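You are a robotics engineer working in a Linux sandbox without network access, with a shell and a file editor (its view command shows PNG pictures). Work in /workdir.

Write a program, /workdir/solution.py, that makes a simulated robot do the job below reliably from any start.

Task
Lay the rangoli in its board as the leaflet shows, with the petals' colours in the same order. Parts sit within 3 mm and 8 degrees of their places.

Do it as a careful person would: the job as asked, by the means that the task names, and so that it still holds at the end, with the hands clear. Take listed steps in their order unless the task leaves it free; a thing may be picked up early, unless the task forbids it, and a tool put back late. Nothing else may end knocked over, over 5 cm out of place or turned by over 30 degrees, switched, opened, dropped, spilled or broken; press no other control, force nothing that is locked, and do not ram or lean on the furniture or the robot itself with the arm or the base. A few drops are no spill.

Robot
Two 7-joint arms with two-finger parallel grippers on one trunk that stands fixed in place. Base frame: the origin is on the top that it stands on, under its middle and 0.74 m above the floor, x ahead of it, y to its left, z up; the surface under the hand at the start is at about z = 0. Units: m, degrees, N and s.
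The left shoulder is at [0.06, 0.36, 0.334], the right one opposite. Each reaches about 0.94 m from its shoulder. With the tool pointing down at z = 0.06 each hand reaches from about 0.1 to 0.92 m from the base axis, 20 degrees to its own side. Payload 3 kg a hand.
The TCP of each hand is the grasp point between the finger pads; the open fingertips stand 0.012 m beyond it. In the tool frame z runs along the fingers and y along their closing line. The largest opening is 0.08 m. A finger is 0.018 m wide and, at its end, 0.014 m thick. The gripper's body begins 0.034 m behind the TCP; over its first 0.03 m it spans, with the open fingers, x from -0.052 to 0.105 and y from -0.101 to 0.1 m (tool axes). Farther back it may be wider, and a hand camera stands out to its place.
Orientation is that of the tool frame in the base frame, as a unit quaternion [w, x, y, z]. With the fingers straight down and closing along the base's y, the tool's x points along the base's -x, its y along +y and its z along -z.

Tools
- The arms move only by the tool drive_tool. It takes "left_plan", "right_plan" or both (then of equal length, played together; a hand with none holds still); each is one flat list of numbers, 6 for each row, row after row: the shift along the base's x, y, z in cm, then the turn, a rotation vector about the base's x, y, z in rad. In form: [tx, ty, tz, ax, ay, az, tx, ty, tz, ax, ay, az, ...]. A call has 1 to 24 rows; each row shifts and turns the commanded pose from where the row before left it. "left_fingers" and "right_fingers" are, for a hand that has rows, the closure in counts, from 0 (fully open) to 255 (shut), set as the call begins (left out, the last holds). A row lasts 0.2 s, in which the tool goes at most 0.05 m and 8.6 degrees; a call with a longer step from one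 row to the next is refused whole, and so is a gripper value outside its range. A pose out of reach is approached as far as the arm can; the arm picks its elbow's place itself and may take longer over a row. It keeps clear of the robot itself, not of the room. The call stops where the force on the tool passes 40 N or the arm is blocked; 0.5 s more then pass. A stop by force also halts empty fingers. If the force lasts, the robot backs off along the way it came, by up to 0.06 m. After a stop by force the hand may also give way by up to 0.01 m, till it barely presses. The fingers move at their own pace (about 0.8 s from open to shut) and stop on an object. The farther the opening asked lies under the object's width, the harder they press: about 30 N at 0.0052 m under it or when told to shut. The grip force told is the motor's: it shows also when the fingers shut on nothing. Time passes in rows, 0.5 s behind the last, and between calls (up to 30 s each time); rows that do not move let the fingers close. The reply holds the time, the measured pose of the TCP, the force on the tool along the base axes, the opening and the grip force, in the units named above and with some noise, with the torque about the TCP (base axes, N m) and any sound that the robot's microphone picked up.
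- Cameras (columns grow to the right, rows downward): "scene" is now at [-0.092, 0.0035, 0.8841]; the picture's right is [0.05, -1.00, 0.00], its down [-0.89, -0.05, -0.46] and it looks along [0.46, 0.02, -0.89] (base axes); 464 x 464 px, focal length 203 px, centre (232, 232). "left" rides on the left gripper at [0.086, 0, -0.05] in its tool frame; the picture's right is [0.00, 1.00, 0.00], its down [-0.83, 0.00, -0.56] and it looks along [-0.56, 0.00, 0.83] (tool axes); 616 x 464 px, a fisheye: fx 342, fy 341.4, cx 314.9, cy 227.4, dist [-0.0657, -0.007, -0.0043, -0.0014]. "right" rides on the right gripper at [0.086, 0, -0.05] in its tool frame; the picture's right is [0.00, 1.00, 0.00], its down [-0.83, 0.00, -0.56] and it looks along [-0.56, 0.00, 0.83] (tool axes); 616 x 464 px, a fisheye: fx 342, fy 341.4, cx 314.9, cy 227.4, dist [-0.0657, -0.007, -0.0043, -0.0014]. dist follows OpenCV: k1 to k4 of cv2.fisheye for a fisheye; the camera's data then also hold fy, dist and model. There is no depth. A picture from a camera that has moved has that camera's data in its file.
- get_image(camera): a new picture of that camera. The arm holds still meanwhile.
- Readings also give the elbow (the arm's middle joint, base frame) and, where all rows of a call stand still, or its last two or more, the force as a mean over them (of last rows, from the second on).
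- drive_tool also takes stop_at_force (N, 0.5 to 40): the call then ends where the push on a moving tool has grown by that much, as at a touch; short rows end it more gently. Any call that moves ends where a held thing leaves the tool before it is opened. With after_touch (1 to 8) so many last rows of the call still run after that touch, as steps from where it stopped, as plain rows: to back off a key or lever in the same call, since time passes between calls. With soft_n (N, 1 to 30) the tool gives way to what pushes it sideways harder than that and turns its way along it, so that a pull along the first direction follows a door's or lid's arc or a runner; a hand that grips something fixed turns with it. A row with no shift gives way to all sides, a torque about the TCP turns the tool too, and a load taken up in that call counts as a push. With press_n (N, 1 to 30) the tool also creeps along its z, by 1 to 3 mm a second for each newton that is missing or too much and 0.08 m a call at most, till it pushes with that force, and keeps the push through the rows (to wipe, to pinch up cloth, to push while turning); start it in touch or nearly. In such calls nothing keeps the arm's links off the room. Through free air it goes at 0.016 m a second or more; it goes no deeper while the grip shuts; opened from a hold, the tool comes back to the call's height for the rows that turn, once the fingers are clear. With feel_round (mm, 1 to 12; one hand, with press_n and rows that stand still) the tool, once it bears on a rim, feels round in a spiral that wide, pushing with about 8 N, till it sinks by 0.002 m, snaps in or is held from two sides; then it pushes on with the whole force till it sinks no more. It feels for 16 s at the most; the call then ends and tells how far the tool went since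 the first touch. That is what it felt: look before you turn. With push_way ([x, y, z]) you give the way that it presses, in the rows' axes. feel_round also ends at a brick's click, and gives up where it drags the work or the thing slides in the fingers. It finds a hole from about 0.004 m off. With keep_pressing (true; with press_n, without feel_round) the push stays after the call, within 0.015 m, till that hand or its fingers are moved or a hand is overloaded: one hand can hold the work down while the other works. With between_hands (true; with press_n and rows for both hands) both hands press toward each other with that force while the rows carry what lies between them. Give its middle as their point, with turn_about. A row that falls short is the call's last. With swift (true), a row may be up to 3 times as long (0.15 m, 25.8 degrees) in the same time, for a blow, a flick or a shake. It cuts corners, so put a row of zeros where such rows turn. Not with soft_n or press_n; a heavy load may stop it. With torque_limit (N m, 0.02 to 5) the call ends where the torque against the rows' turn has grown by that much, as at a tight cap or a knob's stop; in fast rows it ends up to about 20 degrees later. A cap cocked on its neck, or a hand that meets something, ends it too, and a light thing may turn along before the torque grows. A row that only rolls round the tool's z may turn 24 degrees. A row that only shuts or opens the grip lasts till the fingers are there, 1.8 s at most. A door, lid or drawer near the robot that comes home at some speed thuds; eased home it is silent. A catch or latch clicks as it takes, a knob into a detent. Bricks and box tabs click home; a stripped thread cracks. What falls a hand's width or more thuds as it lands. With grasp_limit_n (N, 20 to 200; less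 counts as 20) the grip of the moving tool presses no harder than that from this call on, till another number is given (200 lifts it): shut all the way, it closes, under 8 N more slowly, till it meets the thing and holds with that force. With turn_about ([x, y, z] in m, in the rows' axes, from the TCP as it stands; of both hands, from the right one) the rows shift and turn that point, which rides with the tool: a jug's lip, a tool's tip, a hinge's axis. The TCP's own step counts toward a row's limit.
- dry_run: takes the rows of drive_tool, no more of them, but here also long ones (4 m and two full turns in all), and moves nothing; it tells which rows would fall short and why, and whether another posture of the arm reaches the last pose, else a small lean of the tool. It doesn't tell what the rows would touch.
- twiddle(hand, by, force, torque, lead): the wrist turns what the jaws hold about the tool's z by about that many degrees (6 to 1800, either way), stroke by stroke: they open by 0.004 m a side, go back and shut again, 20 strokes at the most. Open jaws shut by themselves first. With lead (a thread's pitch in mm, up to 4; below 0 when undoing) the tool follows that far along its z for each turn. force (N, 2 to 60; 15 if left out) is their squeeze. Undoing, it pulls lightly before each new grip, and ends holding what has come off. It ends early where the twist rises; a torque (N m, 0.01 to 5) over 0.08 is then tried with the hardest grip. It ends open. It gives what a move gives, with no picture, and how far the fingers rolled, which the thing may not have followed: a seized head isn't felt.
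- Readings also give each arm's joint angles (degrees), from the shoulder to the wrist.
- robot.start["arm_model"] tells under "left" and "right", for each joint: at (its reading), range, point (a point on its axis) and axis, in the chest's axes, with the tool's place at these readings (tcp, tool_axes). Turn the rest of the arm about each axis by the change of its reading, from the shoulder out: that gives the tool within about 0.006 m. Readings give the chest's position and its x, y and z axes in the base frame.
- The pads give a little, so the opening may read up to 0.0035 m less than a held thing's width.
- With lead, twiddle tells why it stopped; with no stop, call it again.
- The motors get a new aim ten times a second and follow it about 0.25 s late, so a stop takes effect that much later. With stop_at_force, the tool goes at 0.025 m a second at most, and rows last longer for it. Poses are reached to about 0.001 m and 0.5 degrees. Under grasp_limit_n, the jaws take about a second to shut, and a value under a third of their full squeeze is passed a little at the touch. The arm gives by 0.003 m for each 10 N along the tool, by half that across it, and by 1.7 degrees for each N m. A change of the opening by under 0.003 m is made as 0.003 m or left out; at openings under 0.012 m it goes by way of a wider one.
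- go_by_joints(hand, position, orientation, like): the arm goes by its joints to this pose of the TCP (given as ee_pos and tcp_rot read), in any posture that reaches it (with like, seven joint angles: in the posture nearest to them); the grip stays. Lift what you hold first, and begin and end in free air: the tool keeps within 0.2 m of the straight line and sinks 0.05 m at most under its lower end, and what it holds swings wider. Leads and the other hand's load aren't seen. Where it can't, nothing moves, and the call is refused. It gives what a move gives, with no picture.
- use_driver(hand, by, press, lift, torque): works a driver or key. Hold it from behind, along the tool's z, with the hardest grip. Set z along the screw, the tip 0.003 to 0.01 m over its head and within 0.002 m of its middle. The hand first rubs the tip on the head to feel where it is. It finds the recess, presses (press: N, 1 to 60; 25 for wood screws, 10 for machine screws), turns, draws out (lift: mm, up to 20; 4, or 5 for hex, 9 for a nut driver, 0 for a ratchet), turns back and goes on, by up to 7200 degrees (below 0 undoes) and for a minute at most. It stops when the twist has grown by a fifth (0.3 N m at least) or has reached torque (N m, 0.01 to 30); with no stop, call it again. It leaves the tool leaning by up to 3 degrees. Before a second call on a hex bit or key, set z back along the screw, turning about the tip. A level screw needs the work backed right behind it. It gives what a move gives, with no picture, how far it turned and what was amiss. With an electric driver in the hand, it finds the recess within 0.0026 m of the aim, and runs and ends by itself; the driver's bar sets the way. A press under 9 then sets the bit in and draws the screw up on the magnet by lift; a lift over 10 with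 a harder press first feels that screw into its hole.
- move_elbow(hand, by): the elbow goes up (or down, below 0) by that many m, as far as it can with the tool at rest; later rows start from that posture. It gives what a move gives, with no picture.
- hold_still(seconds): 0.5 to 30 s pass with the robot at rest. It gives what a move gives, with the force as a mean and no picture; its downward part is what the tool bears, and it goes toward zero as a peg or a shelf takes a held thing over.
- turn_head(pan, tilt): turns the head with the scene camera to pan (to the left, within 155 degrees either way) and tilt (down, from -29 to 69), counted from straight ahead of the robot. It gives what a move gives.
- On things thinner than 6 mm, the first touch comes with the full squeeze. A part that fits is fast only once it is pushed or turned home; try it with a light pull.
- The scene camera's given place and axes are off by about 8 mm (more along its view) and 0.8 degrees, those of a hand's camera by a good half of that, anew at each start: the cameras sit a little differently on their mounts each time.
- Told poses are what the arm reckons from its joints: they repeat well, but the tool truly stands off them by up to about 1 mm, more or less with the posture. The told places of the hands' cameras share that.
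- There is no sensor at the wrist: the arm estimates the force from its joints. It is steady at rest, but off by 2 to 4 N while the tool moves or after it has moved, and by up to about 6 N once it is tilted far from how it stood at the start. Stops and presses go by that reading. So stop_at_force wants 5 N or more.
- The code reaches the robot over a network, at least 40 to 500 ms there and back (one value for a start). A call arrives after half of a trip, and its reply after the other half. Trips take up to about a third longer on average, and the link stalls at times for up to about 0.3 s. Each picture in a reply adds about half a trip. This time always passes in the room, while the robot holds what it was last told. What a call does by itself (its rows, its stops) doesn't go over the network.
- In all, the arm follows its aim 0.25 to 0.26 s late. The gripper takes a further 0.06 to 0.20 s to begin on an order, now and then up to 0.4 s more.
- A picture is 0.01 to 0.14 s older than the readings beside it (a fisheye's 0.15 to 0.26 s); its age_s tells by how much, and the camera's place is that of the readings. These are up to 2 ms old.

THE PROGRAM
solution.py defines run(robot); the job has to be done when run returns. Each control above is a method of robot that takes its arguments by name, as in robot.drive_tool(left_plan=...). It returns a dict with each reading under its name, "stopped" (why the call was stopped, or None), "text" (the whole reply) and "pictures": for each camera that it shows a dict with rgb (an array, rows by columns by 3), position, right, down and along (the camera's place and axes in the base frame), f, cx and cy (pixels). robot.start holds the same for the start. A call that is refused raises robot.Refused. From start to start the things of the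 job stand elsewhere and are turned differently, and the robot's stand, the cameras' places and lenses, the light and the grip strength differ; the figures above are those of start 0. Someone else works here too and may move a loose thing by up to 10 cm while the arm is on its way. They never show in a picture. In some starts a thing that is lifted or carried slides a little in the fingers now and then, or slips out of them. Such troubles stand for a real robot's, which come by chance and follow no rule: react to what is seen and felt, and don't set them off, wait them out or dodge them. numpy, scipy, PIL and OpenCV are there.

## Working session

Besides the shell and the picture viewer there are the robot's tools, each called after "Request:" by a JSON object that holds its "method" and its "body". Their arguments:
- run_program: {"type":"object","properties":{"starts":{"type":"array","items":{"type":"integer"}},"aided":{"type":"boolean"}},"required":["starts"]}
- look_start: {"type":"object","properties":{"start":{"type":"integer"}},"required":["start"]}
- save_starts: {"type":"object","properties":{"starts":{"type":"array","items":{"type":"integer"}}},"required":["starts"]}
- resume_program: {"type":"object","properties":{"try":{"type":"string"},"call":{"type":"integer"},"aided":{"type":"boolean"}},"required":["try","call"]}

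Start 0 reads:
clock: 0.0
left_ee_pos: [0.5121, 0.1323, 0.3258]
left_tcp_rot: [0.0, 0.0, 1.0, 0.0]
left_contact_force: [0.0, 0.0, 0.0]
left_wrist_torque: [0.0, 0.0, 0.0]
left_width: 0.0799
left_grasp_force: 0.0
left_joint angles: [22.0, -6.6, 4.6, 127.2, 0.6, 59.4, 26.3]
left_elbow: [0.0999, 0.3371, 0.6569]
right_ee_pos: [0.5426, -0.3057, 0.2551]
right_tcp_rot: [0.0, 0.0, 1.0, 0.0]
right_contact_force: [0.0, 0.0, 0.0]
right_wrist_torque: [0.0, 0.0, 0.0]
right_width: 0.0799
right_grasp_force: 0.1
right_joint angles: [4.3, -4.8, 2.1, 136.4, 0.2, 48.4, 6.2]
right_elbow: [0.1151, -0.3531, 0.6559]
chest position: [0.0001, 0.0001, 0.3341]
chest axes: [[1.0, 0.0, 0.0], [0.0, 1.0, 0.0], [0.0, 0.0, 1.0]]
head pan, tilt: [3.0, 62.8]
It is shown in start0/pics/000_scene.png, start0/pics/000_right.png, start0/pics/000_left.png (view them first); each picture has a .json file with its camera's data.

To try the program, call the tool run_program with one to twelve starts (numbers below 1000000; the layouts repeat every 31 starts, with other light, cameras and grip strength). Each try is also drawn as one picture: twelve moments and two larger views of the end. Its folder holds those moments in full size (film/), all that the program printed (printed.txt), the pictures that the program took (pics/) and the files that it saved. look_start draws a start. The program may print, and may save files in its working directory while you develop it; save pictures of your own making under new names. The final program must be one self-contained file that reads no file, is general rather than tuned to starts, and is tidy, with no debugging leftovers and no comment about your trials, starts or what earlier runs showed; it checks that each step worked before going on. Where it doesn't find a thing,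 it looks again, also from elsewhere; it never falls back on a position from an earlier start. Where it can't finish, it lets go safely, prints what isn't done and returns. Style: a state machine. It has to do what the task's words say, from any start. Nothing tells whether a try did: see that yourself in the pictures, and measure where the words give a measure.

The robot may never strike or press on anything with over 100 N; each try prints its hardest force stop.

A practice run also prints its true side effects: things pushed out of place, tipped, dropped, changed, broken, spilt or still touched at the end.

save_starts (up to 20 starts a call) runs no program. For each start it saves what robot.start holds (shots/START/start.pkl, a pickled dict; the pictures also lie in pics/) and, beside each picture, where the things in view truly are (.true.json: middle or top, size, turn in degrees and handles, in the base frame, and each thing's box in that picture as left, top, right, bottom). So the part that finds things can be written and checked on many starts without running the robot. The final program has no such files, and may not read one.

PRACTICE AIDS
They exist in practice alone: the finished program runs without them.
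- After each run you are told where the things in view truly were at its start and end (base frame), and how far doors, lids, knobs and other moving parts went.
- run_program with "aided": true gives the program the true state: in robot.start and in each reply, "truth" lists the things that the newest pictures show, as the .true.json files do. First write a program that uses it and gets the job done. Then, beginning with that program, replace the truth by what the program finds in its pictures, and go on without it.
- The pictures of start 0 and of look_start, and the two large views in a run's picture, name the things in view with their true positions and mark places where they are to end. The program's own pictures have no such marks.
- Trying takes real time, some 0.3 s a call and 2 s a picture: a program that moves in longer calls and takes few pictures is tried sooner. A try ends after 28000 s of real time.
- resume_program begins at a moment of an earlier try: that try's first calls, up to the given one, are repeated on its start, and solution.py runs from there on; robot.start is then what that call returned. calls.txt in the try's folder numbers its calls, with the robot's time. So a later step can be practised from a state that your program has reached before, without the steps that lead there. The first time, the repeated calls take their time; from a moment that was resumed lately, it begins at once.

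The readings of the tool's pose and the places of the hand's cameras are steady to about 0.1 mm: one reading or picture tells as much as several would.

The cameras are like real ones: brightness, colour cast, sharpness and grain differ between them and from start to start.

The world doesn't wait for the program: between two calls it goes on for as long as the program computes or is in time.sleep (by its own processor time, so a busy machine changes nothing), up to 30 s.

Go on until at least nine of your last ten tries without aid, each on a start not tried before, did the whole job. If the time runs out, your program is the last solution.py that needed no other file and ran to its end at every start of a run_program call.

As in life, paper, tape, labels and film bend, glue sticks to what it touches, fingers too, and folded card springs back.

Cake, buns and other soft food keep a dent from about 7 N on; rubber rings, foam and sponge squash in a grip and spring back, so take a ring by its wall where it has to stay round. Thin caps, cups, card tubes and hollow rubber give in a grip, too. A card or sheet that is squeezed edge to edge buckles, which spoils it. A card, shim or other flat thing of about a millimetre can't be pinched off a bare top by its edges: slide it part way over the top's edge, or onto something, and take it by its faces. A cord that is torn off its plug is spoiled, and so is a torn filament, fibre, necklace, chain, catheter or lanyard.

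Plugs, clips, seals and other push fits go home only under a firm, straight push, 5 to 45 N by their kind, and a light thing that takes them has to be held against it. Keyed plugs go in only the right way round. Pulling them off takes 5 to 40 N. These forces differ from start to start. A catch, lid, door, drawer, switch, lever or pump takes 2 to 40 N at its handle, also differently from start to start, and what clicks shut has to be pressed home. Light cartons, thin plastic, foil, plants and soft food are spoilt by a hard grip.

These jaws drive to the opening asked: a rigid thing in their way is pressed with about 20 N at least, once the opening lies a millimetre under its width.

```bash
cd /workdir; ls -laR . | head -50; cat start0/pics/*.json; nproc; python3 -V; python3 -c "import cv2, scipy, numpy; print(cv2.__version__, scipy.__version__, numpy.__version__)"
```

```text
.:
total 16
drwxr-xr-x  4 agent agent 4096 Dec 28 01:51 .
drwxr-xr-x 22 root  root  4096 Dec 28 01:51 ..
drwxr-xr-x  2 agent agent 4096 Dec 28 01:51 pics
drwxr-xr-x  3 agent agent 4096 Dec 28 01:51 start0

./pics:
total 8
drwxr-xr-x 2 agent agent 4096 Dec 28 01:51 .
drwxr-xr-x 4 agent agent 4096 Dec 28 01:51 ..

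./start0:
total 12
drwxr-xr-x 3 agent agent 4096 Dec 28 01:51 .
drwxr-xr-x 4 agent agent 4096 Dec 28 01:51 ..
drwxr-xr-x 2 agent agent 4096 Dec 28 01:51 pics

./start0/pics:
total 1264
drwxr-xr-x 2 agent agent   4096 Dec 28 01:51 .
drwxr-xr-x 3 agent agent   4096 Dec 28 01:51 ..
-rw-r--r-- 1 agent agent    275 Jan  1  1970 000_left.json
-rw-r--r-- 1 agent agent 472291 Jan  1  1970 000_left.png
-rw-r--r-- 1 agent agent    271 Jan  1  1970 000_right.json
-rw-r--r-- 1 agent agent 464944 Jan  1  1970 000_right.png
-rw-r--r-- 1 agent agent    198 Jan  1  1970 000_scene.json
-rw-r--r-- 1 agent agent 331530 Jan  1  1970 000_scene.png
{"position": [0.4256, 0.1323, 0.3765], "right": [-0.0003, 1.0, -0.0006], "down": [0.8271, 0.0006, 0.5619], "along": [0.5619, -0.0003, -0.8271], "f": 342.0, "cx": 314.9, "cy": 227.4, "fy": 341.4, "dist": [-0.0657, -0.007, -0.0043, -0.0014], "model": "fisheye", "age_s": 0.164}{"position": [0.4563, -0.306, 0.3061], "right": [-0.0005, 1.0, -0.001], "down": [0.827, 0.001, 0.5622], "along": [0.5622, -0.0006, -0.827], "f": 342.0, "cx": 314.9, "cy": 227.4, "fy": 341.4, "dist": [-0.0657, -0.007, -0.0043, -0.0014], "model": "fisheye", "age_s": 0.205}{"position": [-0.092, 0.0035, 0.8841], "right": [0.0523, -0.9986, 0.0], "down": [-0.8882, -0.0465, -0.4571], "along": [0.4564, 0.0239, -0.8894], "f": 203.0, "cx": 232.0, "cy": 232.0, "age_s": 0.035}2
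Python 3.13.15
4.12.0 1.16.1 2.3.5
```

View /workdir/start0/pics/000_scene.png

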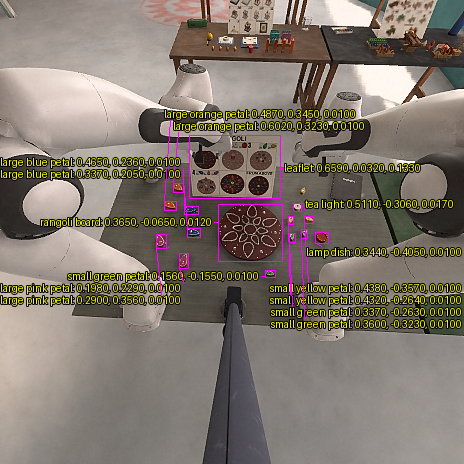

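View /workdir/start0/pics/000_right.png

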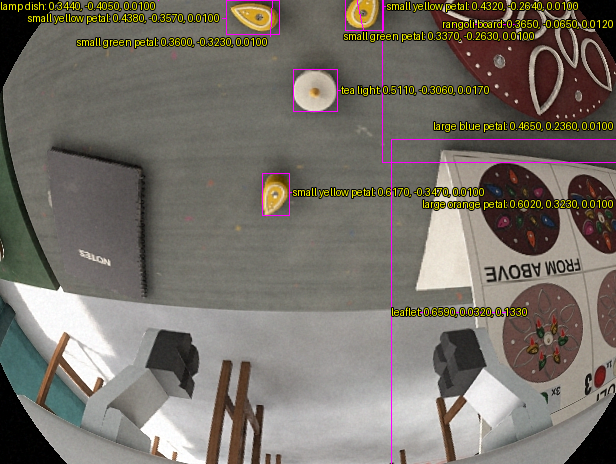

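View /workdir/start0/pics/000_left.png

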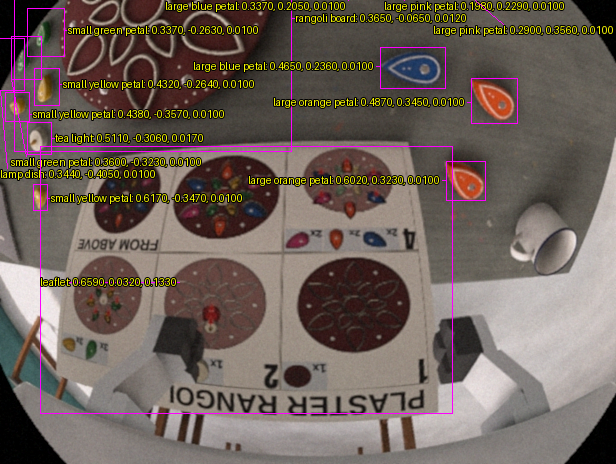

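Request:
{"method": "save_starts", "body": {"starts": [0,1,2,3,4,5,6,7,8,9,10,11,12,13,14,15]}}

```text
shots/0: start.pkl, pics/000_scene.true.json, pics/000_right.true.json, pics/000_left.true.json
shots/1: start.pkl, pics/000_scene.true.json, pics/000_right.true.json, pics/000_left.true.json
shots/2: start.pkl, pics/000_scene.true.json, pics/000_right.true.json, pics/000_left.true.json
shots/3: start.pkl, pics/000_scene.true.json, pics/000_right.true.json, pics/000_left.true.json
shots/4: start.pkl, pics/000_scene.true.json, pics/000_right.true.json, pics/000_left.true.json
shots/5: start.pkl, pics/000_scene.true.json, pics/000_right.true.json, pics/000_left.true.json
shots/6: start.pkl, pics/000_scene.true.json, pics/000_right.true.json, pics/000_left.true.json
shots/7: start.pkl, pics/000_scene.true.json, pics/000_right.true.json, pics/000_left.true.json
shots/8: start.pkl, pics/000_scene.true.json, pics/000_right.true.json, pics/000_left.true.json
shots/9: start.pkl, pics/000_scene.true.json, pics/000_right.true.json, pics/000_left.true.json
shots/10: start.pkl, pics/000_scene.true.json, pics/000_right.true.json, pics/000_left.true.json
shots/11: start.pkl, pics/000_scene.true.json, pics/000_right.true.json, pics/000_left.true.json
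shots/12: start.pkl, pics/000_scene.true.json, pics/000_right.true.json, pics/000_left.true.json
shots/13: start.pkl, pics/000_scene.true.json, pics/000_right.true.json, pics/000_left.true.json
shots/14: start.pkl, pics/000_scene.true.json, pics/000_right.true.json, pics/000_left.true.json
shots/15: start.pkl, pics/000_scene.true.json, pics/000_right.true.json, pics/000_left.true.json
```

Request:
{"method": "look_start", "body": {"start": 1}}

```text
clock: 0.0
left_ee_pos: [0.4643, 0.4851, 0.321]
left_tcp_rot: [0.0, 0.001, 1.0, 0.0]
left_contact_force: [0.0, 0.0, 0.0]
left_wrist_torque: [0.0, 0.0, 0.0]
left_width: 0.08
left_grasp_force: 0.0
left_joint angles: [-17.5, -20.8, 0.3, 142.4, 0.1, 58.5, -17.4]
left_elbow: [0.027, 0.349, 0.659]
right_ee_pos: [0.5334, 0.099, 0.2981]
right_tcp_rot: [0.001, -0.001, 1.0, 0.002]
right_contact_force: [0.0, 0.0, 0.0]
right_wrist_torque: [0.0, 0.0, 0.0]
right_width: 0.08
right_grasp_force: 0.1
right_joint angles: [10.6, 25.9, 39.8, 94.8, -17.8, 65.6, 54.8]
right_elbow: [0.2419, -0.2719, 0.5902]
chest position: [0.0001, -0.0, 0.3342]
chest axes: [[1.0, 0.0, 0.0], [0.0, 1.0, 0.0], [0.0, 0.0, 1.0]]
head pan, tilt: [30.7, 63.6]
pictures: runs/002_start1/pics/000_scene.png, runs/002_start1/pics/000_right.png, runs/002_start1/pics/000_left.png
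```

```bash
cd /workdir; ls shots/0 shots/0/pics; cat shots/0/pics/000_scene.true.json; python3 -c "
import pickle
d=pickle.load(open('shots/0/start.pkl','rb'))
for k,v in d.items():
    if k=='pictures':
        for c,p in v.items(): print(c,{a:(b if a!='rgb' else b.shape) for a,b in p.items()})
    else: print(k,repr(v))
"
```

```text
shots/0:
pics
start.pkl

shots/0/pics:
000_left.json
000_left.png
000_left.true.json
000_right.json
000_right.png
000_right.true.json
000_scene.json
000_scene.png
000_scene.true.json
{"time_s": 0.0, "things": [{"name": "rangoli board", "centre": [0.365, -0.065, 0.012], "size": [0.304, 0.304, 0.023], "yaw": -95.0, "tilt": 0, "foot_top_z": [0.0, 0.023], "box": [218, 204, 282, 261]}, {"name": "small yellow petal", "centre": [0.438, -0.357, 0.01], "size": [0.042, 0.024, 0.02], "yaw": -117.0, "tilt": 0, "foot_top_z": [0.0, 0.02], "box": [304, 216, 313, 223]}, {"name": "small green petal", "centre": [0.156, -0.155, 0.01], "size": [0.042, 0.024, 0.02], "yaw": -101.0, "tilt": 0, "foot_top_z": [0.0, 0.02], "box": [265, 270, 275, 277]}, {"name": "small yellow petal", "centre": [0.432, -0.264, 0.01], "size": [0.042, 0.024, 0.02], "yaw": 160.0, "tilt": 0, "foot_top_z": [0.0, 0.02], "box": [288, 216, 293, 224]}, {"name": "small green petal", "centre": [0.337, -0.263, 0.01], "size": [0.042, 0.024, 0.02], "yaw": 175.0, "tilt": 0, "foot_top_z": [0.0, 0.02], "box": [289, 233, 295, 242]}, {"name": "small yellow petal", "centre": [0.617, -0.347, 0.01], "size": [0.042, 0.024, 0.02], "yaw": -23.0, "tilt": 0, "foot_top_z": [0.0, 0.02]}, {"name": "small green petal", "centre": [0.36, -0.323, 0.01], "size": [0.042, 0.024, 0.02], "yaw": 167.0, "tilt": 0, "foot_top_z": [0.0, 0.02], "box": [301, 229, 307, 238]}, {"name": "large pink petal", "centre": [0.198, 0.229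, 0.01], "size": [0.067, 0.038, 0.02], "yaw": -11.0, "tilt": 0, "foot_top_z": [0.0, 0.02], "box": [179, 253, 188, 268]}, {"name": "large orange petal", "centre": [0.602, 0.323, 0.01], "size": [0.067, 0.038, 0.02], "yaw": -125.0, "tilt": 0, "foot_top_z": [0.0, 0.02], "box": [173, 183, 183, 192]}, {"name": "large blue petal", "centre": [0.337, 0.205, 0.01], "size": [0.067, 0.038, 0.02], "yaw": -101.0, "tilt": 0, "foot_top_z": [0.0, 0.02], "box": [187, 228, 200, 237]}, {"name": "large pink petal", "centre": [0.29, 0.356, 0.01], "size": [0.067, 0.038, 0.02], "yaw": 23.0, "tilt": 0, "foot_top_z": [0.0, 0.02], "box": [156, 234, 166, 248]}, {"name": "large orange petal", "centre": [0.487, 0.345, 0.01], "size": [0.067, 0.038, 0.02], "yaw": -119.0, "tilt": 0, "foot_top_z": [0.0, 0.02], "box": [164, 201, 176, 210]}, {"name": "large blue petal", "centre": [0.465, 0.236, 0.01], "size": [0.067, 0.038, 0.02], "yaw": -86.0, "tilt": 0, "foot_top_z": [0.0, 0.02], "box": [184, 206, 198, 214]}, {"name": "lamp dish", "centre": [0.344, -0.405, 0.01], "size": [0.052, 0.052, 0.02], "yaw": -164.0, "tilt": 0, "foot_top_z": [0.0, 0.02], "box": [315, 232, 328, 243]}, {"name": "tea light", "centre": [0.511, -0.306, 0.017], "size": [0.037, 0.037, 0.033], "yaw": -152.0, "tilt": 0, "foot_top_z": [0.0, 0.033], "box": [293, 203, 301, 211]}, {"name": "leaflet", "centre": [0.659, 0.032, 0.133], "size": [0.42, 0.193, 0.265], "yaw": -89.0, "tilt": 0, "foot_top_z": [0.0, 0.265], "box": [189, 135, 280, 198]}]}stopped None
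text 'clock: 0.0\nleft_ee_pos: [0.5121, 0.1323, 0.3258]\nleft_tcp_rot: [0.0, 0.0, 1.0, 0.0]\nleft_contact_force: [0.0, 0.0, 0.0]\nleft_wrist_torque: [0.0, 0.0, 0.0]\nleft_width: 0.0799\nleft_grasp_force: 0.0\nleft_joint angles: [22.0, -6.6, 4.6, 127.2, 0.6, 59.4, 26.3]\nleft_elbow: [0.0999, 0.3371, 0.6569]\nright_ee_pos: [0.5426, -0.3057, 0.2551]\nright_tcp_rot: [0.0, 0.0, 1.0, 0.0]\nright_contact_force: [0.0, 0.0, 0.0]\nright_wrist_torque: [0.0, 0.0, 0.0]\nright_width: 0.0799\nright_grasp_force: 0.1\nright_joint angles: [4.3, -4.8, 2.1, 136.4, 0.2, 48.4, 6.2]\nright_elbow: [0.1151, -0.3531, 0.6559]\nchest position: [0.0001, 0.0001, 0.3341]\nchest axes: [[1.0, 0.0, 0.0], [0.0, 1.0, 0.0], [0.0, 0.0, 1.0]]\nhead pan, tilt: [3.0, 62.8]'
clock 0.0
left_ee_pos [0.5121, 0.1323, 0.3258]
left_tcp_rot [0.0, 0.0, 1.0, 0.0]
left_contact_force [0.0, 0.0, 0.0]
left_wrist_torque [0.0, 0.0, 0.0]
left_width 0.0799
left_grasp_force 0.0
left_joint angles [22.0, -6.6, 4.6, 127.2, 0.6, 59.4, 26.3]
left_elbow [0.0999, 0.3371, 0.6569]
right_ee_pos [0.5426, -0.3057, 0.2551]
right_tcp_rot [0.0, 0.0, 1.0, 0.0]
right_contact_force [0.0, 0.0, 0.0]
right_wrist_torque [0.0, 0.0, 0.0]
right_width 0.0799
right_grasp_force 0.1
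right_joint angles [4.3, -4.8, 2.1, 136.4, 0.2, 48.4, 6.2]
right_elbow [0.1151, -0.3531, 0.6559]
chest position [0.0001, 0.0001, 0.3341]
chest axes [[1.0, 0.0, 0.0], [0.0, 1.0, 0.0], [0.0, 0.0, 1.0]]
head pan, tilt [3.0, 62.8]
scene {'position': array([-0.092 ,  0.0035,  0.8841]), 'right': array([ 0.0523, -0.9986,  0.    ]), 'down': array([-0.8882, -0.0465, -0.4571]), 'along': array([ 0.4564,  0.0239, -0.8894]), 'f': 203.0, 'cx': 232.0, 'cy': 232.0, 'age_s': 0.035, 'rgb': (464, 464, 3)}
right {'position': array([ 0.4563, -0.306 ,  0.3061]), 'right': array([-5.e-04,  1.e+00, -1.e-03]), 'down': array([0.827 , 0.001 , 0.5622]), 'along': array([ 5.622e-01, -6.000e-04, -8.270e-01]), 'f': 342.0, 'cx': 314.9, 'cy': 227.4, 'fy': 341.4, 'dist': array([-0.0657, -0.007 , -0.0043, -0.0014]), 'model': 'fisheye', 'age_s': 0.205, 'rgb': (464, 616, 3)}
left {'position': array([0.4256, 0.1323, 0.3765]), 'right': array([-3.e-04,  1.e+00, -6.e-04]), 'down': array([8.271e-01, 6.000e-04, 5.619e-01]), 'along': array([ 5.619e-01, -3.000e-04, -8.271e-01]), 'f': 342.0, 'cx': 314.9, 'cy': 227.4, 'fy': 341.4, 'dist': array([-0.0657, -0.007 , -0.0043, -0.0014]), 'model': 'fisheye', 'age_s': 0.164, 'rgb': (464, 616, 3)}
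arm_model {'left': {'at': [22.0, -6.61, 4.59, 127.18, 0.62, 59.41, 26.28], 'range': [[-164.0, 164.0], [-99.0, 99.0], [-164.0, 164.0], [6.0, 174.0], [-164.0, 164.0], [-33.0, 179.0], [-209.0, 119.0]], 'point': [[0.06, 0.36, 0.0], [0.06, 0.36, 0.0], [0.0263, 0.3736, 0.3139], [0.0996, 0.3369, 0.3234], [0.4333, 0.1714, 0.1989], [0.4333, 0.1714, 0.1989], [0.5122, 0.1324, 0.0919]], 'axis': [[0.0, 0.0, -1.0], [0.3747, 0.9272, 0.0], [0.1067, -0.0431, -0.9934], [0.4471, 0.8944, 0.0092], [-0.772, 0.3807, 0.509], [0.4422, 0.8969, -0.0001], [0.0002, 0.0, 1.0]], 'slides': [False, False, False, False, False, False, False], 'tcp': [0.5122, 0.1324, -0.0081], 'tool_axes': [[-1.0, -0.0007, 0.0002], [-0.0007, 1.0, 0.0], [-0.0002, 0.0, -1.0]]}, 'right': {'at': [4.31, -4.78, 2.1, 136.43, 0.2, 48.35, 6.23], 'range': [[-164.0, 164.0], [-99.0, 99.0], [-164.0, 164.0], [6.0, 174.0], [-164.0, 164.0], [-33.0, 179.0], [-209.0, 119.0]], 'point': [[0.06, -0.36, 0.0], [0.06, -0.36, 0.0], [0.0337, -0.362, 0.3149], [0.1154, -0.3528, 0.3218], [0.4551, -0.3152, 0.1282], [0.4551, -0.3152, 0.1282], [0.5426, -0.3057, 0.0212]], 'axis': [[0.0, 0.0, 1.0], [-0.0752, 0.9972, 0.0], [-0.0831, -0.0063, 0.9965], [-0.1116, 0.9938, -0.0031], [0.7427, 0.0813, -0.6647], [-0.1093, 0.994, -0.0005], [-0.0002, -0.0005, -1.0]], 'slides': [False, False, False, False, False, False, False], 'tcp': [0.5426, -0.3057, -0.0788], 'tool_axes': [[-1.0, -0.0009, 0.0002], [-0.0009, 1.0, -0.0005], [-0.0002, -0.0005, -1.0]]}}
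```

View /workdir/runs/002_start1/pics/000_scene.png

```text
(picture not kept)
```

```bash
cd /workdir; cat > dev_common.py <<'E'
import pickle, json, numpy as np, cv2
def load(s):
    return pickle.load(open(f'/workdir/shots/{s}/start.pkl','rb'))
def truth(s):
    th={}
    out=[]
    for c in ('scene','left','right'):
        for t in json.load(open(f'/workdir/shots/{s}/pics/000_{c}.true.json'))['things']:
            k=(t['name'],tuple(t['centre']))
            if k not in th:
                th[k]=1; out.append(t)
    return out
def save(name,rgb):
    cv2.imwrite('/workdir/pics/'+name,cv2.cvtColor(np.ascontiguousarray(rgb),cv2.COLOR_RGB2BGR))
E
python3 -c "
from dev_common import *
ims=[]
for s in range(16):
    d=load(s); T=truth(s)
    print(s,d['head pan, tilt'],d['left_ee_pos'],d['right_ee_pos'])
    for t in T: print('    ',t['name'],t['centre'],t['size'],t['yaw'])
    ims.append(d['pictures']['scene']['rgb'])
save('scenes0.png',np.vstack([np.hstack(ims[i*4:i*4+4]) for i in range(4)]))
" | head -150
```

```text
0 [3.0, 62.8] [0.5121, 0.1323, 0.3258] [0.5426, -0.3057, 0.2551]
     rangoli board [0.365, -0.065, 0.012] [0.304, 0.304, 0.023] -95.0
     small yellow petal [0.438, -0.357, 0.01] [0.042, 0.024, 0.02] -117.0
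     small green petal [0.156, -0.155, 0.01] [0.042, 0.024, 0.02] -101.0
     small yellow petal [0.432, -0.264, 0.01] [0.042, 0.024, 0.02] 160.0
     small green petal [0.337, -0.263, 0.01] [0.042, 0.024, 0.02] 175.0
     small yellow petal [0.617, -0.347, 0.01] [0.042, 0.024, 0.02] -23.0
     small green petal [0.36, -0.323, 0.01] [0.042, 0.024, 0.02] 167.0
     large pink petal [0.198, 0.229, 0.01] [0.067, 0.038, 0.02] -11.0
     large orange petal [0.602, 0.323, 0.01] [0.067, 0.038, 0.02] -125.0
     large blue petal [0.337, 0.205, 0.01] [0.067, 0.038, 0.02] -101.0
     large pink petal [0.29, 0.356, 0.01] [0.067, 0.038, 0.02] 23.0
     large orange petal [0.487, 0.345, 0.01] [0.067, 0.038, 0.02] -119.0
     large blue petal [0.465, 0.236, 0.01] [0.067, 0.038, 0.02] -86.0
     lamp dish [0.344, -0.405, 0.01] [0.052, 0.052, 0.02] -164.0
     tea light [0.511, -0.306, 0.017] [0.037, 0.037, 0.033] -152.0
     leaflet [0.659, 0.032, 0.133] [0.42, 0.193, 0.265] -89.0
1 [30.7, 63.6] [0.4643, 0.4851, 0.321] [0.5334, 0.099, 0.2981]
     rangoli board [0.313, 0.28, 0.012] [0.304, 0.304, 0.023] -174.0
     small yellow petal [0.513, 0.235, 0.01] [0.042, 0.024, 0.02] -111.0
     small green petal [0.286, 0.081, 0.01] [0.042, 0.024, 0.02] -173.0
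     small yellow petal [0.316, -0.01, 0.01] [0.042, 0.024, 0.02] 130.0
     small green petal [0.086, 0.176, 0.01] [0.042, 0.024, 0.02] -81.0
     small yellow petal [0.601, -0.047, 0.01] [0.042, 0.024, 0.02] 153.0
     small green petal [0.245, -0.188, 0.01] [0.042, 0.024, 0.02] 26.0
     large pink petal [0.481, 0.605, 0.01] [0.067, 0.038, 0.02] -169.0
     large orange petal [0.269, 0.753, 0.01] [0.067, 0.038, 0.02] 150.0
     large blue petal [0.405, 0.728, 0.01] [0.067, 0.038, 0.02] 38.0
     large pink petal [0.371, 0.582, 0.01] [0.067, 0.038, 0.02] -123.0
     large blue petal [0.285, 0.576, 0.01] [0.067, 0.038, 0.02] -78.0
     lamp dish [0.387, -0.06, 0.01] [0.052, 0.052, 0.02] -96.0
     tea light [0.093, 0.037, 0.017] [0.037, 0.037, 0.033] -80.0
     leaflet [0.669, 0.25, 0.133] [0.42, 0.193, 0.265] -90.0
2 [-5.4, 63.5] [0.5236, 0.1972, 0.2633] [0.4905, -0.2686, 0.2664]
     rangoli board [0.364, -0.071, 0.012] [0.304, 0.304, 0.023] -85.0
     small yellow petal [0.589, -0.382, 0.01] [0.042, 0.024, 0.02] -85.0
     small green petal [0.337, -0.342, 0.01] [0.042, 0.024, 0.02] 163.0
     small yellow petal [0.42, -0.282, 0.01] [0.042, 0.024, 0.02] 7.0
     small green petal [0.335, -0.402, 0.01] [0.042, 0.024, 0.02] 163.0
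     small yellow petal [0.245, -0.422, 0.01] [0.042, 0.024, 0.02] 100.0
     small green petal [0.5, -0.341, 0.01] [0.042, 0.024, 0.02] 3.0
     large pink petal [0.368, 0.259, 0.01] [0.067, 0.038, 0.02] -156.0
     large orange petal [0.143, 0.193, 0.01] [0.067, 0.038, 0.02] -40.0
     large blue petal [0.468, 0.182, 0.01] [0.067, 0.038, 0.02] -167.0
     large pink petal [0.446, 0.42, 0.01] [0.067, 0.038, 0.02] 120.0
     large orange petal [0.476, 0.285, 0.01] [0.067, 0.038, 0.02] 59.0
     large blue petal [0.256, 0.321, 0.01] [0.067, 0.038, 0.02] 161.0
     lamp dish [0.327, -0.481, 0.01] [0.052, 0.052, 0.02] -155.0
     tea light [0.501, -0.441, 0.017] [0.037, 0.037, 0.033] 18.0
     leaflet [0.676, -0.107, 0.133] [0.42, 0.193, 0.265] -90.0
3 [-8.2, 64.2] [0.5806, 0.0046, 0.2842] [0.3991, -0.4212, 0.3413]
     rangoli board [0.362, -0.149, 0.012] [0.304, 0.304, 0.023] 90.0
     small yellow petal [0.218, -0.356, 0.01] [0.042, 0.024, 0.02] 153.0
     small green petal [0.318, -0.593, 0.01] [0.042, 0.024, 0.02] -11.0
     small yellow petal [0.323, -0.419, 0.01] [0.042, 0.024, 0.02] 167.0
     small green petal [0.434, -0.551, 0.01] [0.042, 0.024, 0.02] 127.0
     small yellow petal [0.407, -0.457, 0.01] [0.042, 0.024, 0.02] -100.0
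     small green petal [0.245, -0.488, 0.01] [0.042, 0.024, 0.02] 175.0
     large pink petal [0.528, 0.174, 0.01] [0.067, 0.038, 0.02] -125.0
     large orange petal [0.143, 0.146, 0.01] [0.067, 0.038, 0.02] -80.0
     large blue petal [0.244, 0.338, 0.01] [0.067, 0.038, 0.02] -21.0
     large pink petal [0.501, 0.076, 0.01] [0.067, 0.038, 0.02] 127.0
     large orange petal [0.396, 0.323, 0.01] [0.067, 0.038, 0.02] 30.0
     large blue petal [0.289, 0.062, 0.01] [0.067, 0.038, 0.02] 33.0
     lamp dish [0.472, -0.387, 0.01] [0.052, 0.052, 0.02] 98.0
     tea light [0.497, -0.514, 0.017] [0.037, 0.037, 0.033] -164.0
     leaflet [0.642, -0.193, 0.133] [0.42, 0.193, 0.265] -90.0
4 [-13.1, 66.6] [0.5602, -0.0103, 0.2551] [0.4418, -0.4001, 0.3253]
     rangoli board [0.324, -0.114, 0.012] [0.304, 0.304, 0.023] -89.0
     small yellow petal [0.327, -0.374, 0.01] [0.042, 0.024, 0.02] -133.0
     small green petal [0.473, -0.467, 0.01] [0.042, 0.024, 0.02] 128.0
     small yellow petal [0.237, -0.435, 0.01] [0.042, 0.024, 0.02] -9.0
     small green petal [0.135, -0.484, 0.01] [0.042, 0.024, 0.02] -97.0
     small yellow petal [0.363, -0.313, 0.01] [0.042, 0.024, 0.02] -160.0
     small green petal [0.417, -0.403, 0.01] [0.042, 0.024, 0.02] 32.0
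     large pink petal [0.356, 0.105, 0.01] [0.067, 0.038, 0.02] -40.0
     large orange petal [0.269, 0.169, 0.01] [0.067, 0.038, 0.02] 121.0
     large blue petal [0.161, 0.148, 0.01] [0.067, 0.038, 0.02] 50.0
     large pink petal [0.464, 0.319, 0.01] [0.067, 0.038, 0.02] 161.0
     large orange petal [0.244, 0.281, 0.01] [0.067, 0.038, 0.02] -149.0
     large blue petal [0.545, 0.2, 0.01] [0.067, 0.038, 0.02] -34.0
     lamp dish [0.46, -0.334, 0.01] [0.052, 0.052, 0.02] -99.0
     tea light [0.123, -0.25, 0.017] [0.037, 0.037, 0.033] -113.0
     leaflet [0.626, -0.137, 0.133] [0.42, 0.193, 0.265] -90.0
5 [-28.2, 55.7] [0.5486, -0.0935, 0.3018] [0.4031, -0.4951, 0.2987]
     rangoli board [0.365, -0.25, 0.012] [0.304, 0.304, 0.023] -90.0
     small yellow petal [0.376, -0.68, 0.01] [0.042, 0.024, 0.02] -167.0
     small green petal [0.399, -0.479, 0.01] [0.042, 0.024, 0.02] 97.0
     small yellow petal [0.366, -0.549, 0.01] [0.042, 0.024, 0.02] -65.0
     small green petal [0.116, -0.621, 0.01] [0.042, 0.024, 0.02] 30.0
     small yellow petal [0.302, -0.503, 0.01] [0.042, 0.024, 0.02] 154.0
     small green petal [0.191, -0.623, 0.01] [0.042, 0.024, 0.02] -3.0
     large pink petal [0.294, 0.11, 0.01] [0.067, 0.038, 0.02] 171.0
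     large orange petal [0.273, -0.032, 0.01] [0.067, 0.038, 0.02] 65.0
     large blue petal [0.154, 0.025, 0.01] [0.067, 0.038, 0.02] -139.0
     large pink petal [0.576, 0.078, 0.01] [0.067, 0.038, 0.02] -96.0
     large orange petal [0.439, 0.134, 0.01] [0.067, 0.038, 0.02] 153.0
     large blue petal [0.369, -0.004, 0.01] [0.067, 0.038, 0.02] -43.0
     lamp dish [0.446, -0.607, 0.01] [0.052, 0.052, 0.02] -68.0
     tea light [0.613, -0.49, 0.017] [0.037, 0.037, 0.033] 147.0
     leaflet [0.681, -0.204, 0.133] [0.42, 0.193, 0.265] -88.0
6 [-2.1, 65.4] [0.6395, 0.2426, 0.2459] [0.5124, -0.3074, 0.2779]
     rangoli board [0.355, -0.022, 0.012] [0.304, 0.304, 0.023] 90.0
     small green petal [0.457, -0.236, 0.01] [0.042, 0.024, 0.02] 12.0
     small yellow petal [0.363, -0.447, 0.01] [0.042, 0.024, 0.02] 37.0
     small green petal [0.457, -0.462, 0.01] [0.042, 0.024, 0.02] 147.0
     small yellow petal [0.305, -0.337, 0.01] [0.042, 0.024, 0.02] 117.0
     small green petal [0.519, -0.259, 0.01] [0.042, 0.024, 0.02] 21.0
     large pink petal [0.388, 0.391, 0.01] [0.067, 0.038, 0.02] 128.0
     large orange petal [0.409, 0.259, 0.01] [0.067, 0.038, 0.02] -108.0
     large blue petal [0.295, 0.38, 0.01] [0.067, 0.038, 0.02] -115.0
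     large pink petal [0.545, 0.269, 0.01] [0.067, 0.038, 0.02] 2.0
     large orange petal [0.188, 0.243, 0.01] [0.067, 0.038, 0.02] -164.0
     large blue petal [0.331, 0.219, 0.01] [0.067, 0.038, 0.02] 101.0
     lamp dish [0.436, -0.333, 0.01] [0.052, 0.052, 0.02] -57.0
     tea light [0.149, -0.207, 0.017] [0.037, 0.037, 0.033] -96.0
     leaflet [0.669, -0.152, 0.133] [0.42, 0.193, 0.265] -92.0
     enamel mug [0.68, 0.47, 0.04] [0.118, 0.086, 0.08] -78.0
7 [-8.5, 64.4] [0.5605, -0.0579, 0.2743] [0.5011, -0.4468, 0.2707]
     rangoli board [0.403, -0.16, 0.012] [0.304, 0.304, 0.023] -89.0
     small green petal [0.466, -0.443, 0.01] [0.042, 0.024, 0.02] -150.0
     small yellow petal [0.275, -0.588, 0.01] [0.042, 0.024, 0.02] -7.0
     small green petal [0.399, -0.449, 0.01] [0.042, 0.024, 0.02] -147.0
     small yellow petal [0.233, -0.369, 0.01] [0.042, 0.024, 0.02] 22.0
     small green petal [0.636, -0.43, 0.01] [0.042, 0.024, 0.02] 31.0
     large pink petal [0.293, 0.167, 0.01] [0.067, 0.038, 0.02] -179.0
     large orange petal [0.405, 0.066, 0.01] [0.067, 0.038, 0.02] -159.0
     large blue petal [0.071, 0.116, 0.01] [0.067, 0.038, 0.02] -169.0
     large pink petal [0.11, 0.04, 0.01] [0.067, 0.038, 0.02] 0.0
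     large orange petal [0.404, 0.162, 0.01] [0.067, 0.038, 0.02] 179.0
     large blue petal [0.225, 0.333, 0.01] [0.067, 0.038, 0.02] -136.0
     lamp dish [0.287, -0.48, 0.01] [0.052, 0.052, 0.02] 142.0
     tea light [0.412, -0.38, 0.017] [0.037, 0.037, 0.033] 46.0
     leaflet [0.685, -0.139, 0.133] [0.42, 0.193, 0.265] -90.0
     notebook [0.66, -0.69, 0.007] [0.155, 0.21, 0.013] -107.0
8 [-20.7, 62.4] [0.6093, 0.0743, 0.3103] [0.5129, -0.4337, 0.2652]
     rangoli board [0.231, -0.142, 0.012] [0.304, 0.304, 0.023] 3.0
     small yellow petal [0.45, -0.302, 0.01] [0.042, 0.024, 0.02] -135.0
     small yellow petal [0.392, -0.35, 0.01] [0.042, 0.024, 0.02] 104.0
     small green petal [0.225, -0.403, 0.01] [0.042, 0.024, 0.02] -115.0
     small yellow petal [0.277, -0.492, 0.01] [0.042, 0.024, 0.02] -67.0
     small green petal [0.517, -0.444, 0.01] [0.042, 0.024, 0.02] 152.0
     large pink petal [0.264, 0.243, 0.01] [0.067, 0.038, 0.02] 120.0
     large orange petal [0.128, 0.109, 0.01] [0.067, 0.038, 0.02] 120.0
     large blue petal [0.194, 0.265, 0.01] [0.067, 0.038, 0.02] 91.0
     large pink petal [0.425, 0.055, 0.01] [0.067, 0.038, 0.02] 4.0
     large orange petal [0.473, 0.139, 0.01] [0.067, 0.038, 0.02] -84.0
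     large blue petal [0.277, 0.139, 0.01] [0.067, 0.038, 0.02] -95.0
     lamp dish [0.394, -0.575, 0.01] [0.052, 0.052, 0.02] 80.0
     tea light [0.288, -0.358, 0.017] [0.037, 0.037, 0.033] -69.0Exception ignored on flushing sys.stdout:
BrokenPipeError: [Errno 32] Broken pipe
```

Request:
{"method": "save_starts", "body": {"starts": [16,17,18,19,20,21,22,23,24,25,26,27,28,29,30]}}

```text
shots/16: start.pkl, pics/000_scene.true.json, pics/000_right.true.json, pics/000_left.true.json
shots/17: start.pkl, pics/000_scene.true.json, pics/000_right.true.json, pics/000_left.true.json
shots/18: start.pkl, pics/000_scene.true.json, pics/000_right.true.json, pics/000_left.true.json
shots/19: start.pkl, pics/000_scene.true.json, pics/000_right.true.json, pics/000_left.true.json
shots/20: start.pkl, pics/000_scene.true.json, pics/000_right.true.json, pics/000_left.true.json
shots/21: start.pkl, pics/000_scene.true.json, pics/000_right.true.json, pics/000_left.true.json
shots/22: start.pkl, pics/000_scene.true.json, pics/000_right.true.json, pics/000_left.true.json
shots/23: start.pkl, pics/000_scene.true.json, pics/000_right.true.json, pics/000_left.true.json
shots/24: start.pkl, pics/000_scene.true.json, pics/000_right.true.json, pics/000_left.true.json
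shots/25: start.pkl, pics/000_scene.true.json, pics/000_right.true.json, pics/000_left.true.json
shots/26: start.pkl, pics/000_scene.true.json, pics/000_right.true.json, pics/000_left.true.json
shots/27: start.pkl, pics/000_scene.true.json, pics/000_right.true.json, pics/000_left.true.json
shots/28: start.pkl, pics/000_scene.true.json, pics/000_right.true.json, pics/000_left.true.json
shots/29: start.pkl, pics/000_scene.true.json, pics/000_right.true.json, pics/000_left.true.json
shots/30: start.pkl, pics/000_scene.true.json, pics/000_right.true.json, pics/000_left.true.json
```

```bash
cd /workdir; python3 -c "
from dev_common import *
ims=[]
for s in range(31):
    d=load(s); T=truth(s)
    b=[t for t in T if 'board' in t['name']][0]; l=[t for t in T if 'leaflet' in t['name']][0]
    P=np.array([t['centre'] for t in T if 'petal' in t['name'] or 'dish' in t['name'] or 'tea l' in t['name']])
    print(s,d['head pan, tilt'],'B',b['centre'],b['yaw'],b['size'],'L',l['centre'],l['yaw'],len(P),'x',P[:,0].min(),P[:,0].max(),'y',P[:,1].min(),P[:,1].max(),[ (t['name'],t['centre']) for t in T if not any(k in t['name'] for k in ('petal','dish','tea l','board','leaflet'))], sorted(set(t['name'] for t in T if 'petal' in t['name'])) if s==0 else '')
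    ims.append(d['pictures']['scene']['rgb'])
ims.append(ims[0]*0)
for k in range(4):
  save(f'scenes{k}.png',np.vstack([np.hstack(ims[k*8+i*4:k*8+i*4+4]) for i in range(2)]))
names=set()
for s in range(31):
    for t in truth(s): names.add((t['name'],tuple(t['size'])))
for n in sorted(names): print(n)
"
```

```text
0 [3.0, 62.8] B [0.365, -0.065, 0.012] -95.0 [0.304, 0.304, 0.023] L [0.659, 0.032, 0.133] -89.0 14 x 0.156 0.617 y -0.405 0.356 [] ['large blue petal', 'large orange petal', 'large pink petal', 'small green petal', 'small yellow petal']
1 [30.7, 63.6] B [0.313, 0.28, 0.012] -174.0 [0.304, 0.304, 0.023] L [0.669, 0.25, 0.133] -90.0 13 x 0.086 0.601 y -0.188 0.753 [] 
2 [-5.4, 63.5] B [0.364, -0.071, 0.012] -85.0 [0.304, 0.304, 0.023] L [0.676, -0.107, 0.133] -90.0 14 x 0.143 0.589 y -0.481 0.42 [] 
3 [-8.2, 64.2] B [0.362, -0.149, 0.012] 90.0 [0.304, 0.304, 0.023] L [0.642, -0.193, 0.133] -90.0 14 x 0.143 0.528 y -0.593 0.338 [] 
4 [-13.1, 66.6] B [0.324, -0.114, 0.012] -89.0 [0.304, 0.304, 0.023] L [0.626, -0.137, 0.133] -90.0 14 x 0.123 0.545 y -0.484 0.319 [] 
5 [-28.2, 55.7] B [0.365, -0.25, 0.012] -90.0 [0.304, 0.304, 0.023] L [0.681, -0.204, 0.133] -88.0 14 x 0.116 0.613 y -0.68 0.134 [] 
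6 [-2.1, 65.4] B [0.355, -0.022, 0.012] 90.0 [0.304, 0.304, 0.023] L [0.669, -0.152, 0.133] -92.0 13 x 0.149 0.545 y -0.462 0.391 [('enamel mug', [0.68, 0.47, 0.04])] 
7 [-8.5, 64.4] B [0.403, -0.16, 0.012] -89.0 [0.304, 0.304, 0.023] L [0.685, -0.139, 0.133] -90.0 13 x 0.071 0.636 y -0.588 0.333 [('notebook', [0.66, -0.69, 0.007])] 
8 [-20.7, 62.4] B [0.231, -0.142, 0.012] 3.0 [0.304, 0.304, 0.023] L [0.633, -0.099, 0.133] -91.0 13 x 0.128 0.517 y -0.575 0.265 [('notebook', [0.61, -0.64, 0.007])] 
9 [-24.8, 61.6] B [0.365, -0.25, 0.012] -90.0 [0.304, 0.304, 0.023] L [0.667, -0.179, 0.133] -87.0 14 x 0.106 0.527 y -0.742 0.131 [] 
10 [-14.4, 63.0] B [0.373, -0.157, 0.012] -90.0 [0.304, 0.304, 0.023] L [0.649, -0.103, 0.133] -90.0 14 x 0.126 0.578 y -0.557 0.339 [] 
11 [-5.7, 65.4] B [0.385, -0.065, 0.012] -88.0 [0.304, 0.304, 0.023] L [0.674, -0.046, 0.133] -88.0 14 x 0.098 0.62 y -0.506 0.354 [] 
12 [-3.8, 65.9] B [0.343, 0.018, 0.012] -91.0 [0.304, 0.304, 0.023] L [0.622, 0.001, 0.133] -91.0 14 x 0.098 0.548 y -0.482 0.459 [] 
13 [-25.2, 65.2] B [0.357, -0.234, 0.012] -95.0 [0.304, 0.304, 0.023] L [0.661, -0.309, 0.133] -95.0 14 x 0.118 0.54 y -0.743 0.208 [] 
14 [0.7, 66.4] B [0.265, 0.039, 0.012] -99.0 [0.304, 0.304, 0.023] L [0.607, 0.081, 0.133] -92.0 13 x 0.108 0.497 y -0.439 0.494 [('enamel mug', [0.68, 0.57, 0.04])] 
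15 [1.8, 65.7] B [0.387, 0.002, 0.012] 88.0 [0.304, 0.304, 0.023] L [0.672, -0.035, 0.133] -89.0 14 x 0.102 0.534 y -0.422 0.493 [] 
16 [-21.7, 64.6] B [0.344, -0.253, 0.012] -87.0 [0.304, 0.304, 0.023] L [0.666, -0.252, 0.133] -94.0 14 x 0.128 0.506 y -0.728 0.261 [] 
17 [-19.2, 63.9] B [0.365, -0.25, 0.012] -90.0 [0.304, 0.304, 0.023] L [0.681, -0.27, 0.133] -89.0 14 x 0.101 0.609 y -0.703 0.286 [] 
18 [-16.9, 58.8] B [0.326, -0.22, 0.012] 90.0 [0.304, 0.304, 0.023] L [0.67, -0.205, 0.133] -94.0 14 x 0.104 0.567 y -0.648 0.166 [] 
19 [-4.7, 63.6] B [0.38, -0.011, 0.012] -87.0 [0.304, 0.304, 0.023] L [0.672, -0.012, 0.133] -93.0 14 x 0.108 0.568 y -0.45 0.332 [] 
20 [-3.8, 63.5] B [0.365, -0.05, 0.012] -90.0 [0.304, 0.304, 0.023] L [0.657, -0.039, 0.133] -90.0 14 x 0.089 0.562 y -0.446 0.407 [] 
21 [-5.4, 59.1] B [0.365, -0.097, 0.012] 89.0 [0.304, 0.304, 0.023] L [0.636, -0.077, 0.133] -90.0 12 x 0.131 0.552 y -0.534 0.388 [('enamel mug', [0.68, 0.42, 0.04])] 
22 [19.2, 64.3] B [0.385, 0.194, 0.012] -82.0 [0.304, 0.304, 0.023] L [0.677, 0.176, 0.133] -88.0 13 x 0.146 0.525 y -0.247 0.639 [('enamel mug', [0.68, 0.67, 0.04])] 
23 [-24.7, 63.8] B [0.323, -0.245, 0.012] 89.0 [0.304, 0.304, 0.023] L [0.656, -0.25, 0.133] -91.0 14 x 0.072 0.561 y -0.669 0.24 [] 
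24 [-2.3, 65.7] B [0.366, -0.029, 0.012] -86.0 [0.304, 0.304, 0.023] L [0.653, -0.134, 0.133] -88.0 13 x 0.065 0.457 y -0.51 0.404 [('enamel mug', [0.68, 0.47, 0.04])] 
25 [29.4, 62.4] B [0.329, 0.249, 0.012] 88.0 [0.304, 0.304, 0.023] L [0.633, 0.332, 0.133] -88.0 14 x 0.153 0.561 y -0.195 0.74 [] 
26 [-7.7, 64.6] B [0.375, -0.134, 0.012] -91.0 [0.304, 0.304, 0.023] L [0.652, -0.075, 0.133] -88.0 13 x 0.165 0.611 y -0.529 0.382 [('notebook', [0.66, -0.69, 0.007])] 
27 [-15.9, 65.8] B [0.401, -0.108, 0.012] 0.0 [0.304, 0.304, 0.023] L [0.672, -0.155, 0.133] -91.0 13 x 0.092 0.567 y -0.53 0.28 [('enamel mug', [0.68, 0.37, 0.04])] 
28 [-4.1, 63.6] B [0.345, -0.088, 0.012] -102.0 [0.304, 0.304, 0.023] L [0.653, -0.051, 0.133] -94.0 14 x 0.077 0.603 y -0.469 0.459 [] 
29 [-9.5, 68.8] B [0.324, -0.1, 0.012] 9.0 [0.304, 0.304, 0.023] L [0.679, -0.06, 0.133] -92.0 14 x 0.103 0.56 y -0.578 0.331 [] 
30 [-15.1, 64.2] B [0.389, -0.153, 0.012] -88.0 [0.304, 0.304, 0.023] L [0.673, -0.151, 0.133] -90.0 14 x 0.128 0.573 y -0.616 0.274 [] 
('enamel mug', (0.118, 0.086, 0.08))
('lamp dish', (0.052, 0.052, 0.02))
('large blue petal', (0.067, 0.038, 0.02))
('large orange petal', (0.067, 0.038, 0.02))
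('large pink petal', (0.067, 0.038, 0.02))
('leaflet', (0.42, 0.193, 0.265))
('notebook', (0.155, 0.21, 0.013))
('rangoli board', (0.304, 0.304, 0.023))
('small green petal', (0.042, 0.024, 0.02))
('small yellow petal', (0.042, 0.024, 0.02))
('tea light', (0.037, 0.037, 0.033))
```

View /workdir/pics/scenes0.png

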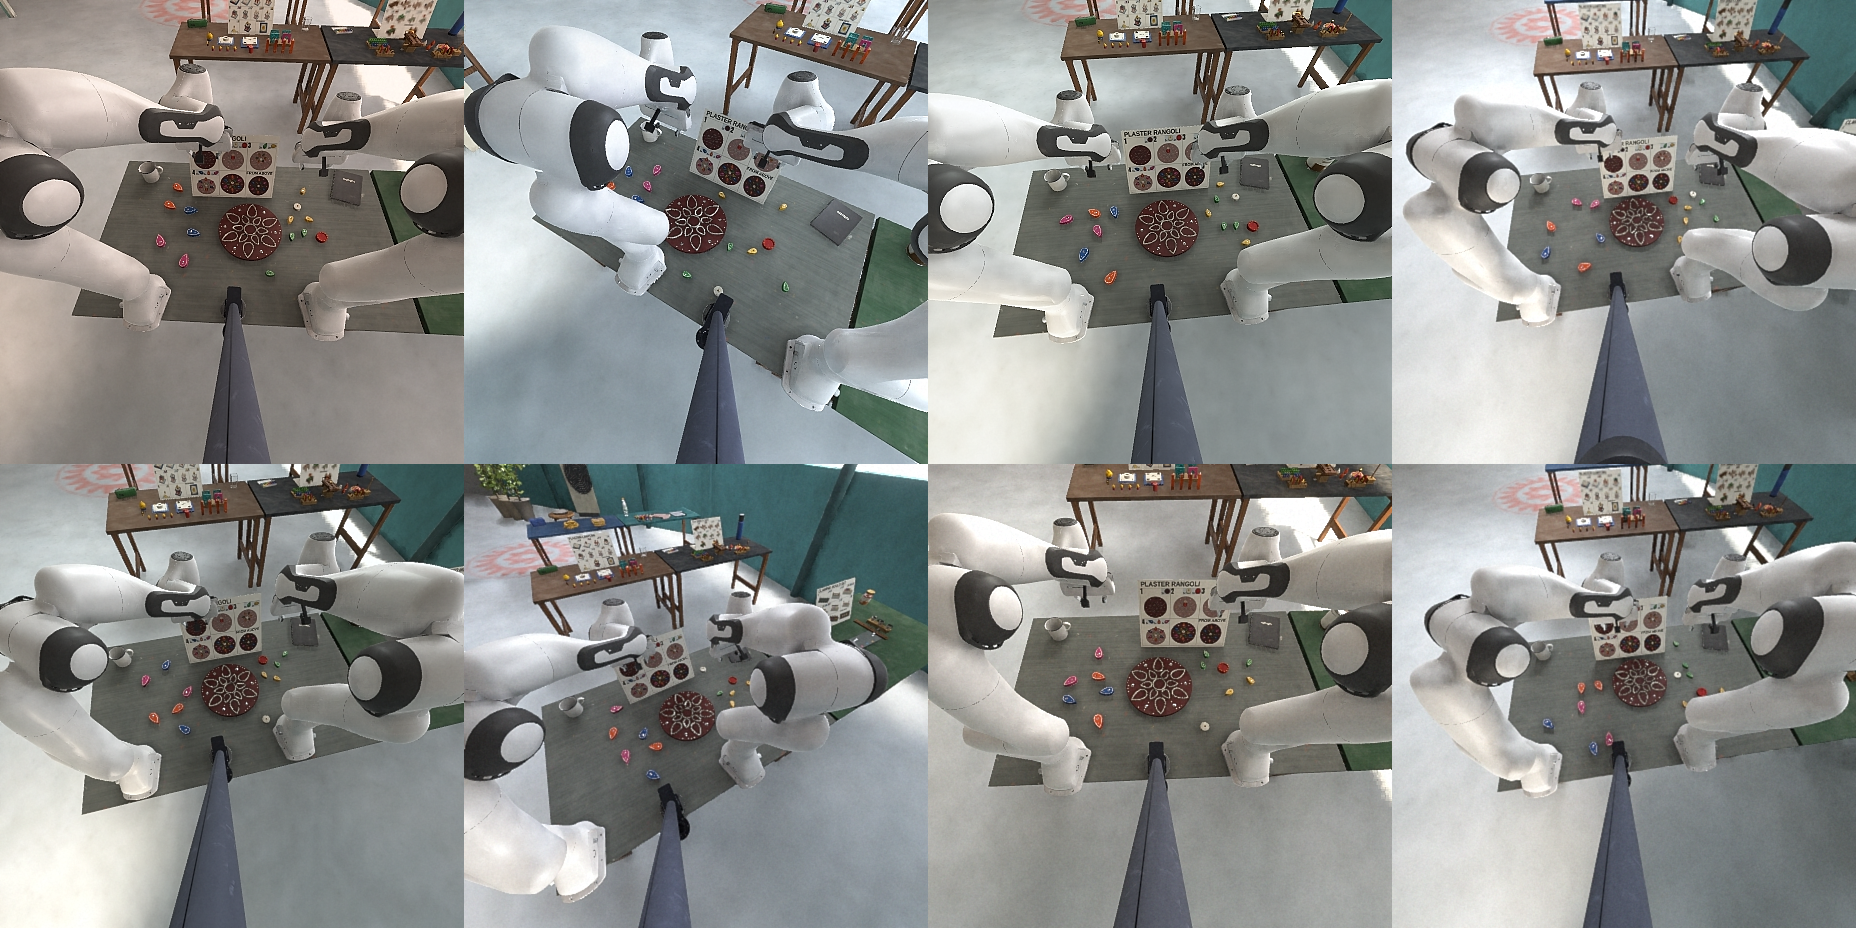

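```bash
cd /workdir; python3 -c "
from dev_common import *
ims=[]
for s in [0,2,3,4,5,6]:
    d=load(s)
    ims.append(np.hstack([d['pictures']['left']['rgb'][::-1,::-1],d['pictures']['right']['rgb'][::-1,::-1]]))
save('hands0.png',np.vstack(ims[:3]))
save('hands1.png',np.vstack(ims[3:]))
"
```

```text
(no output)
```

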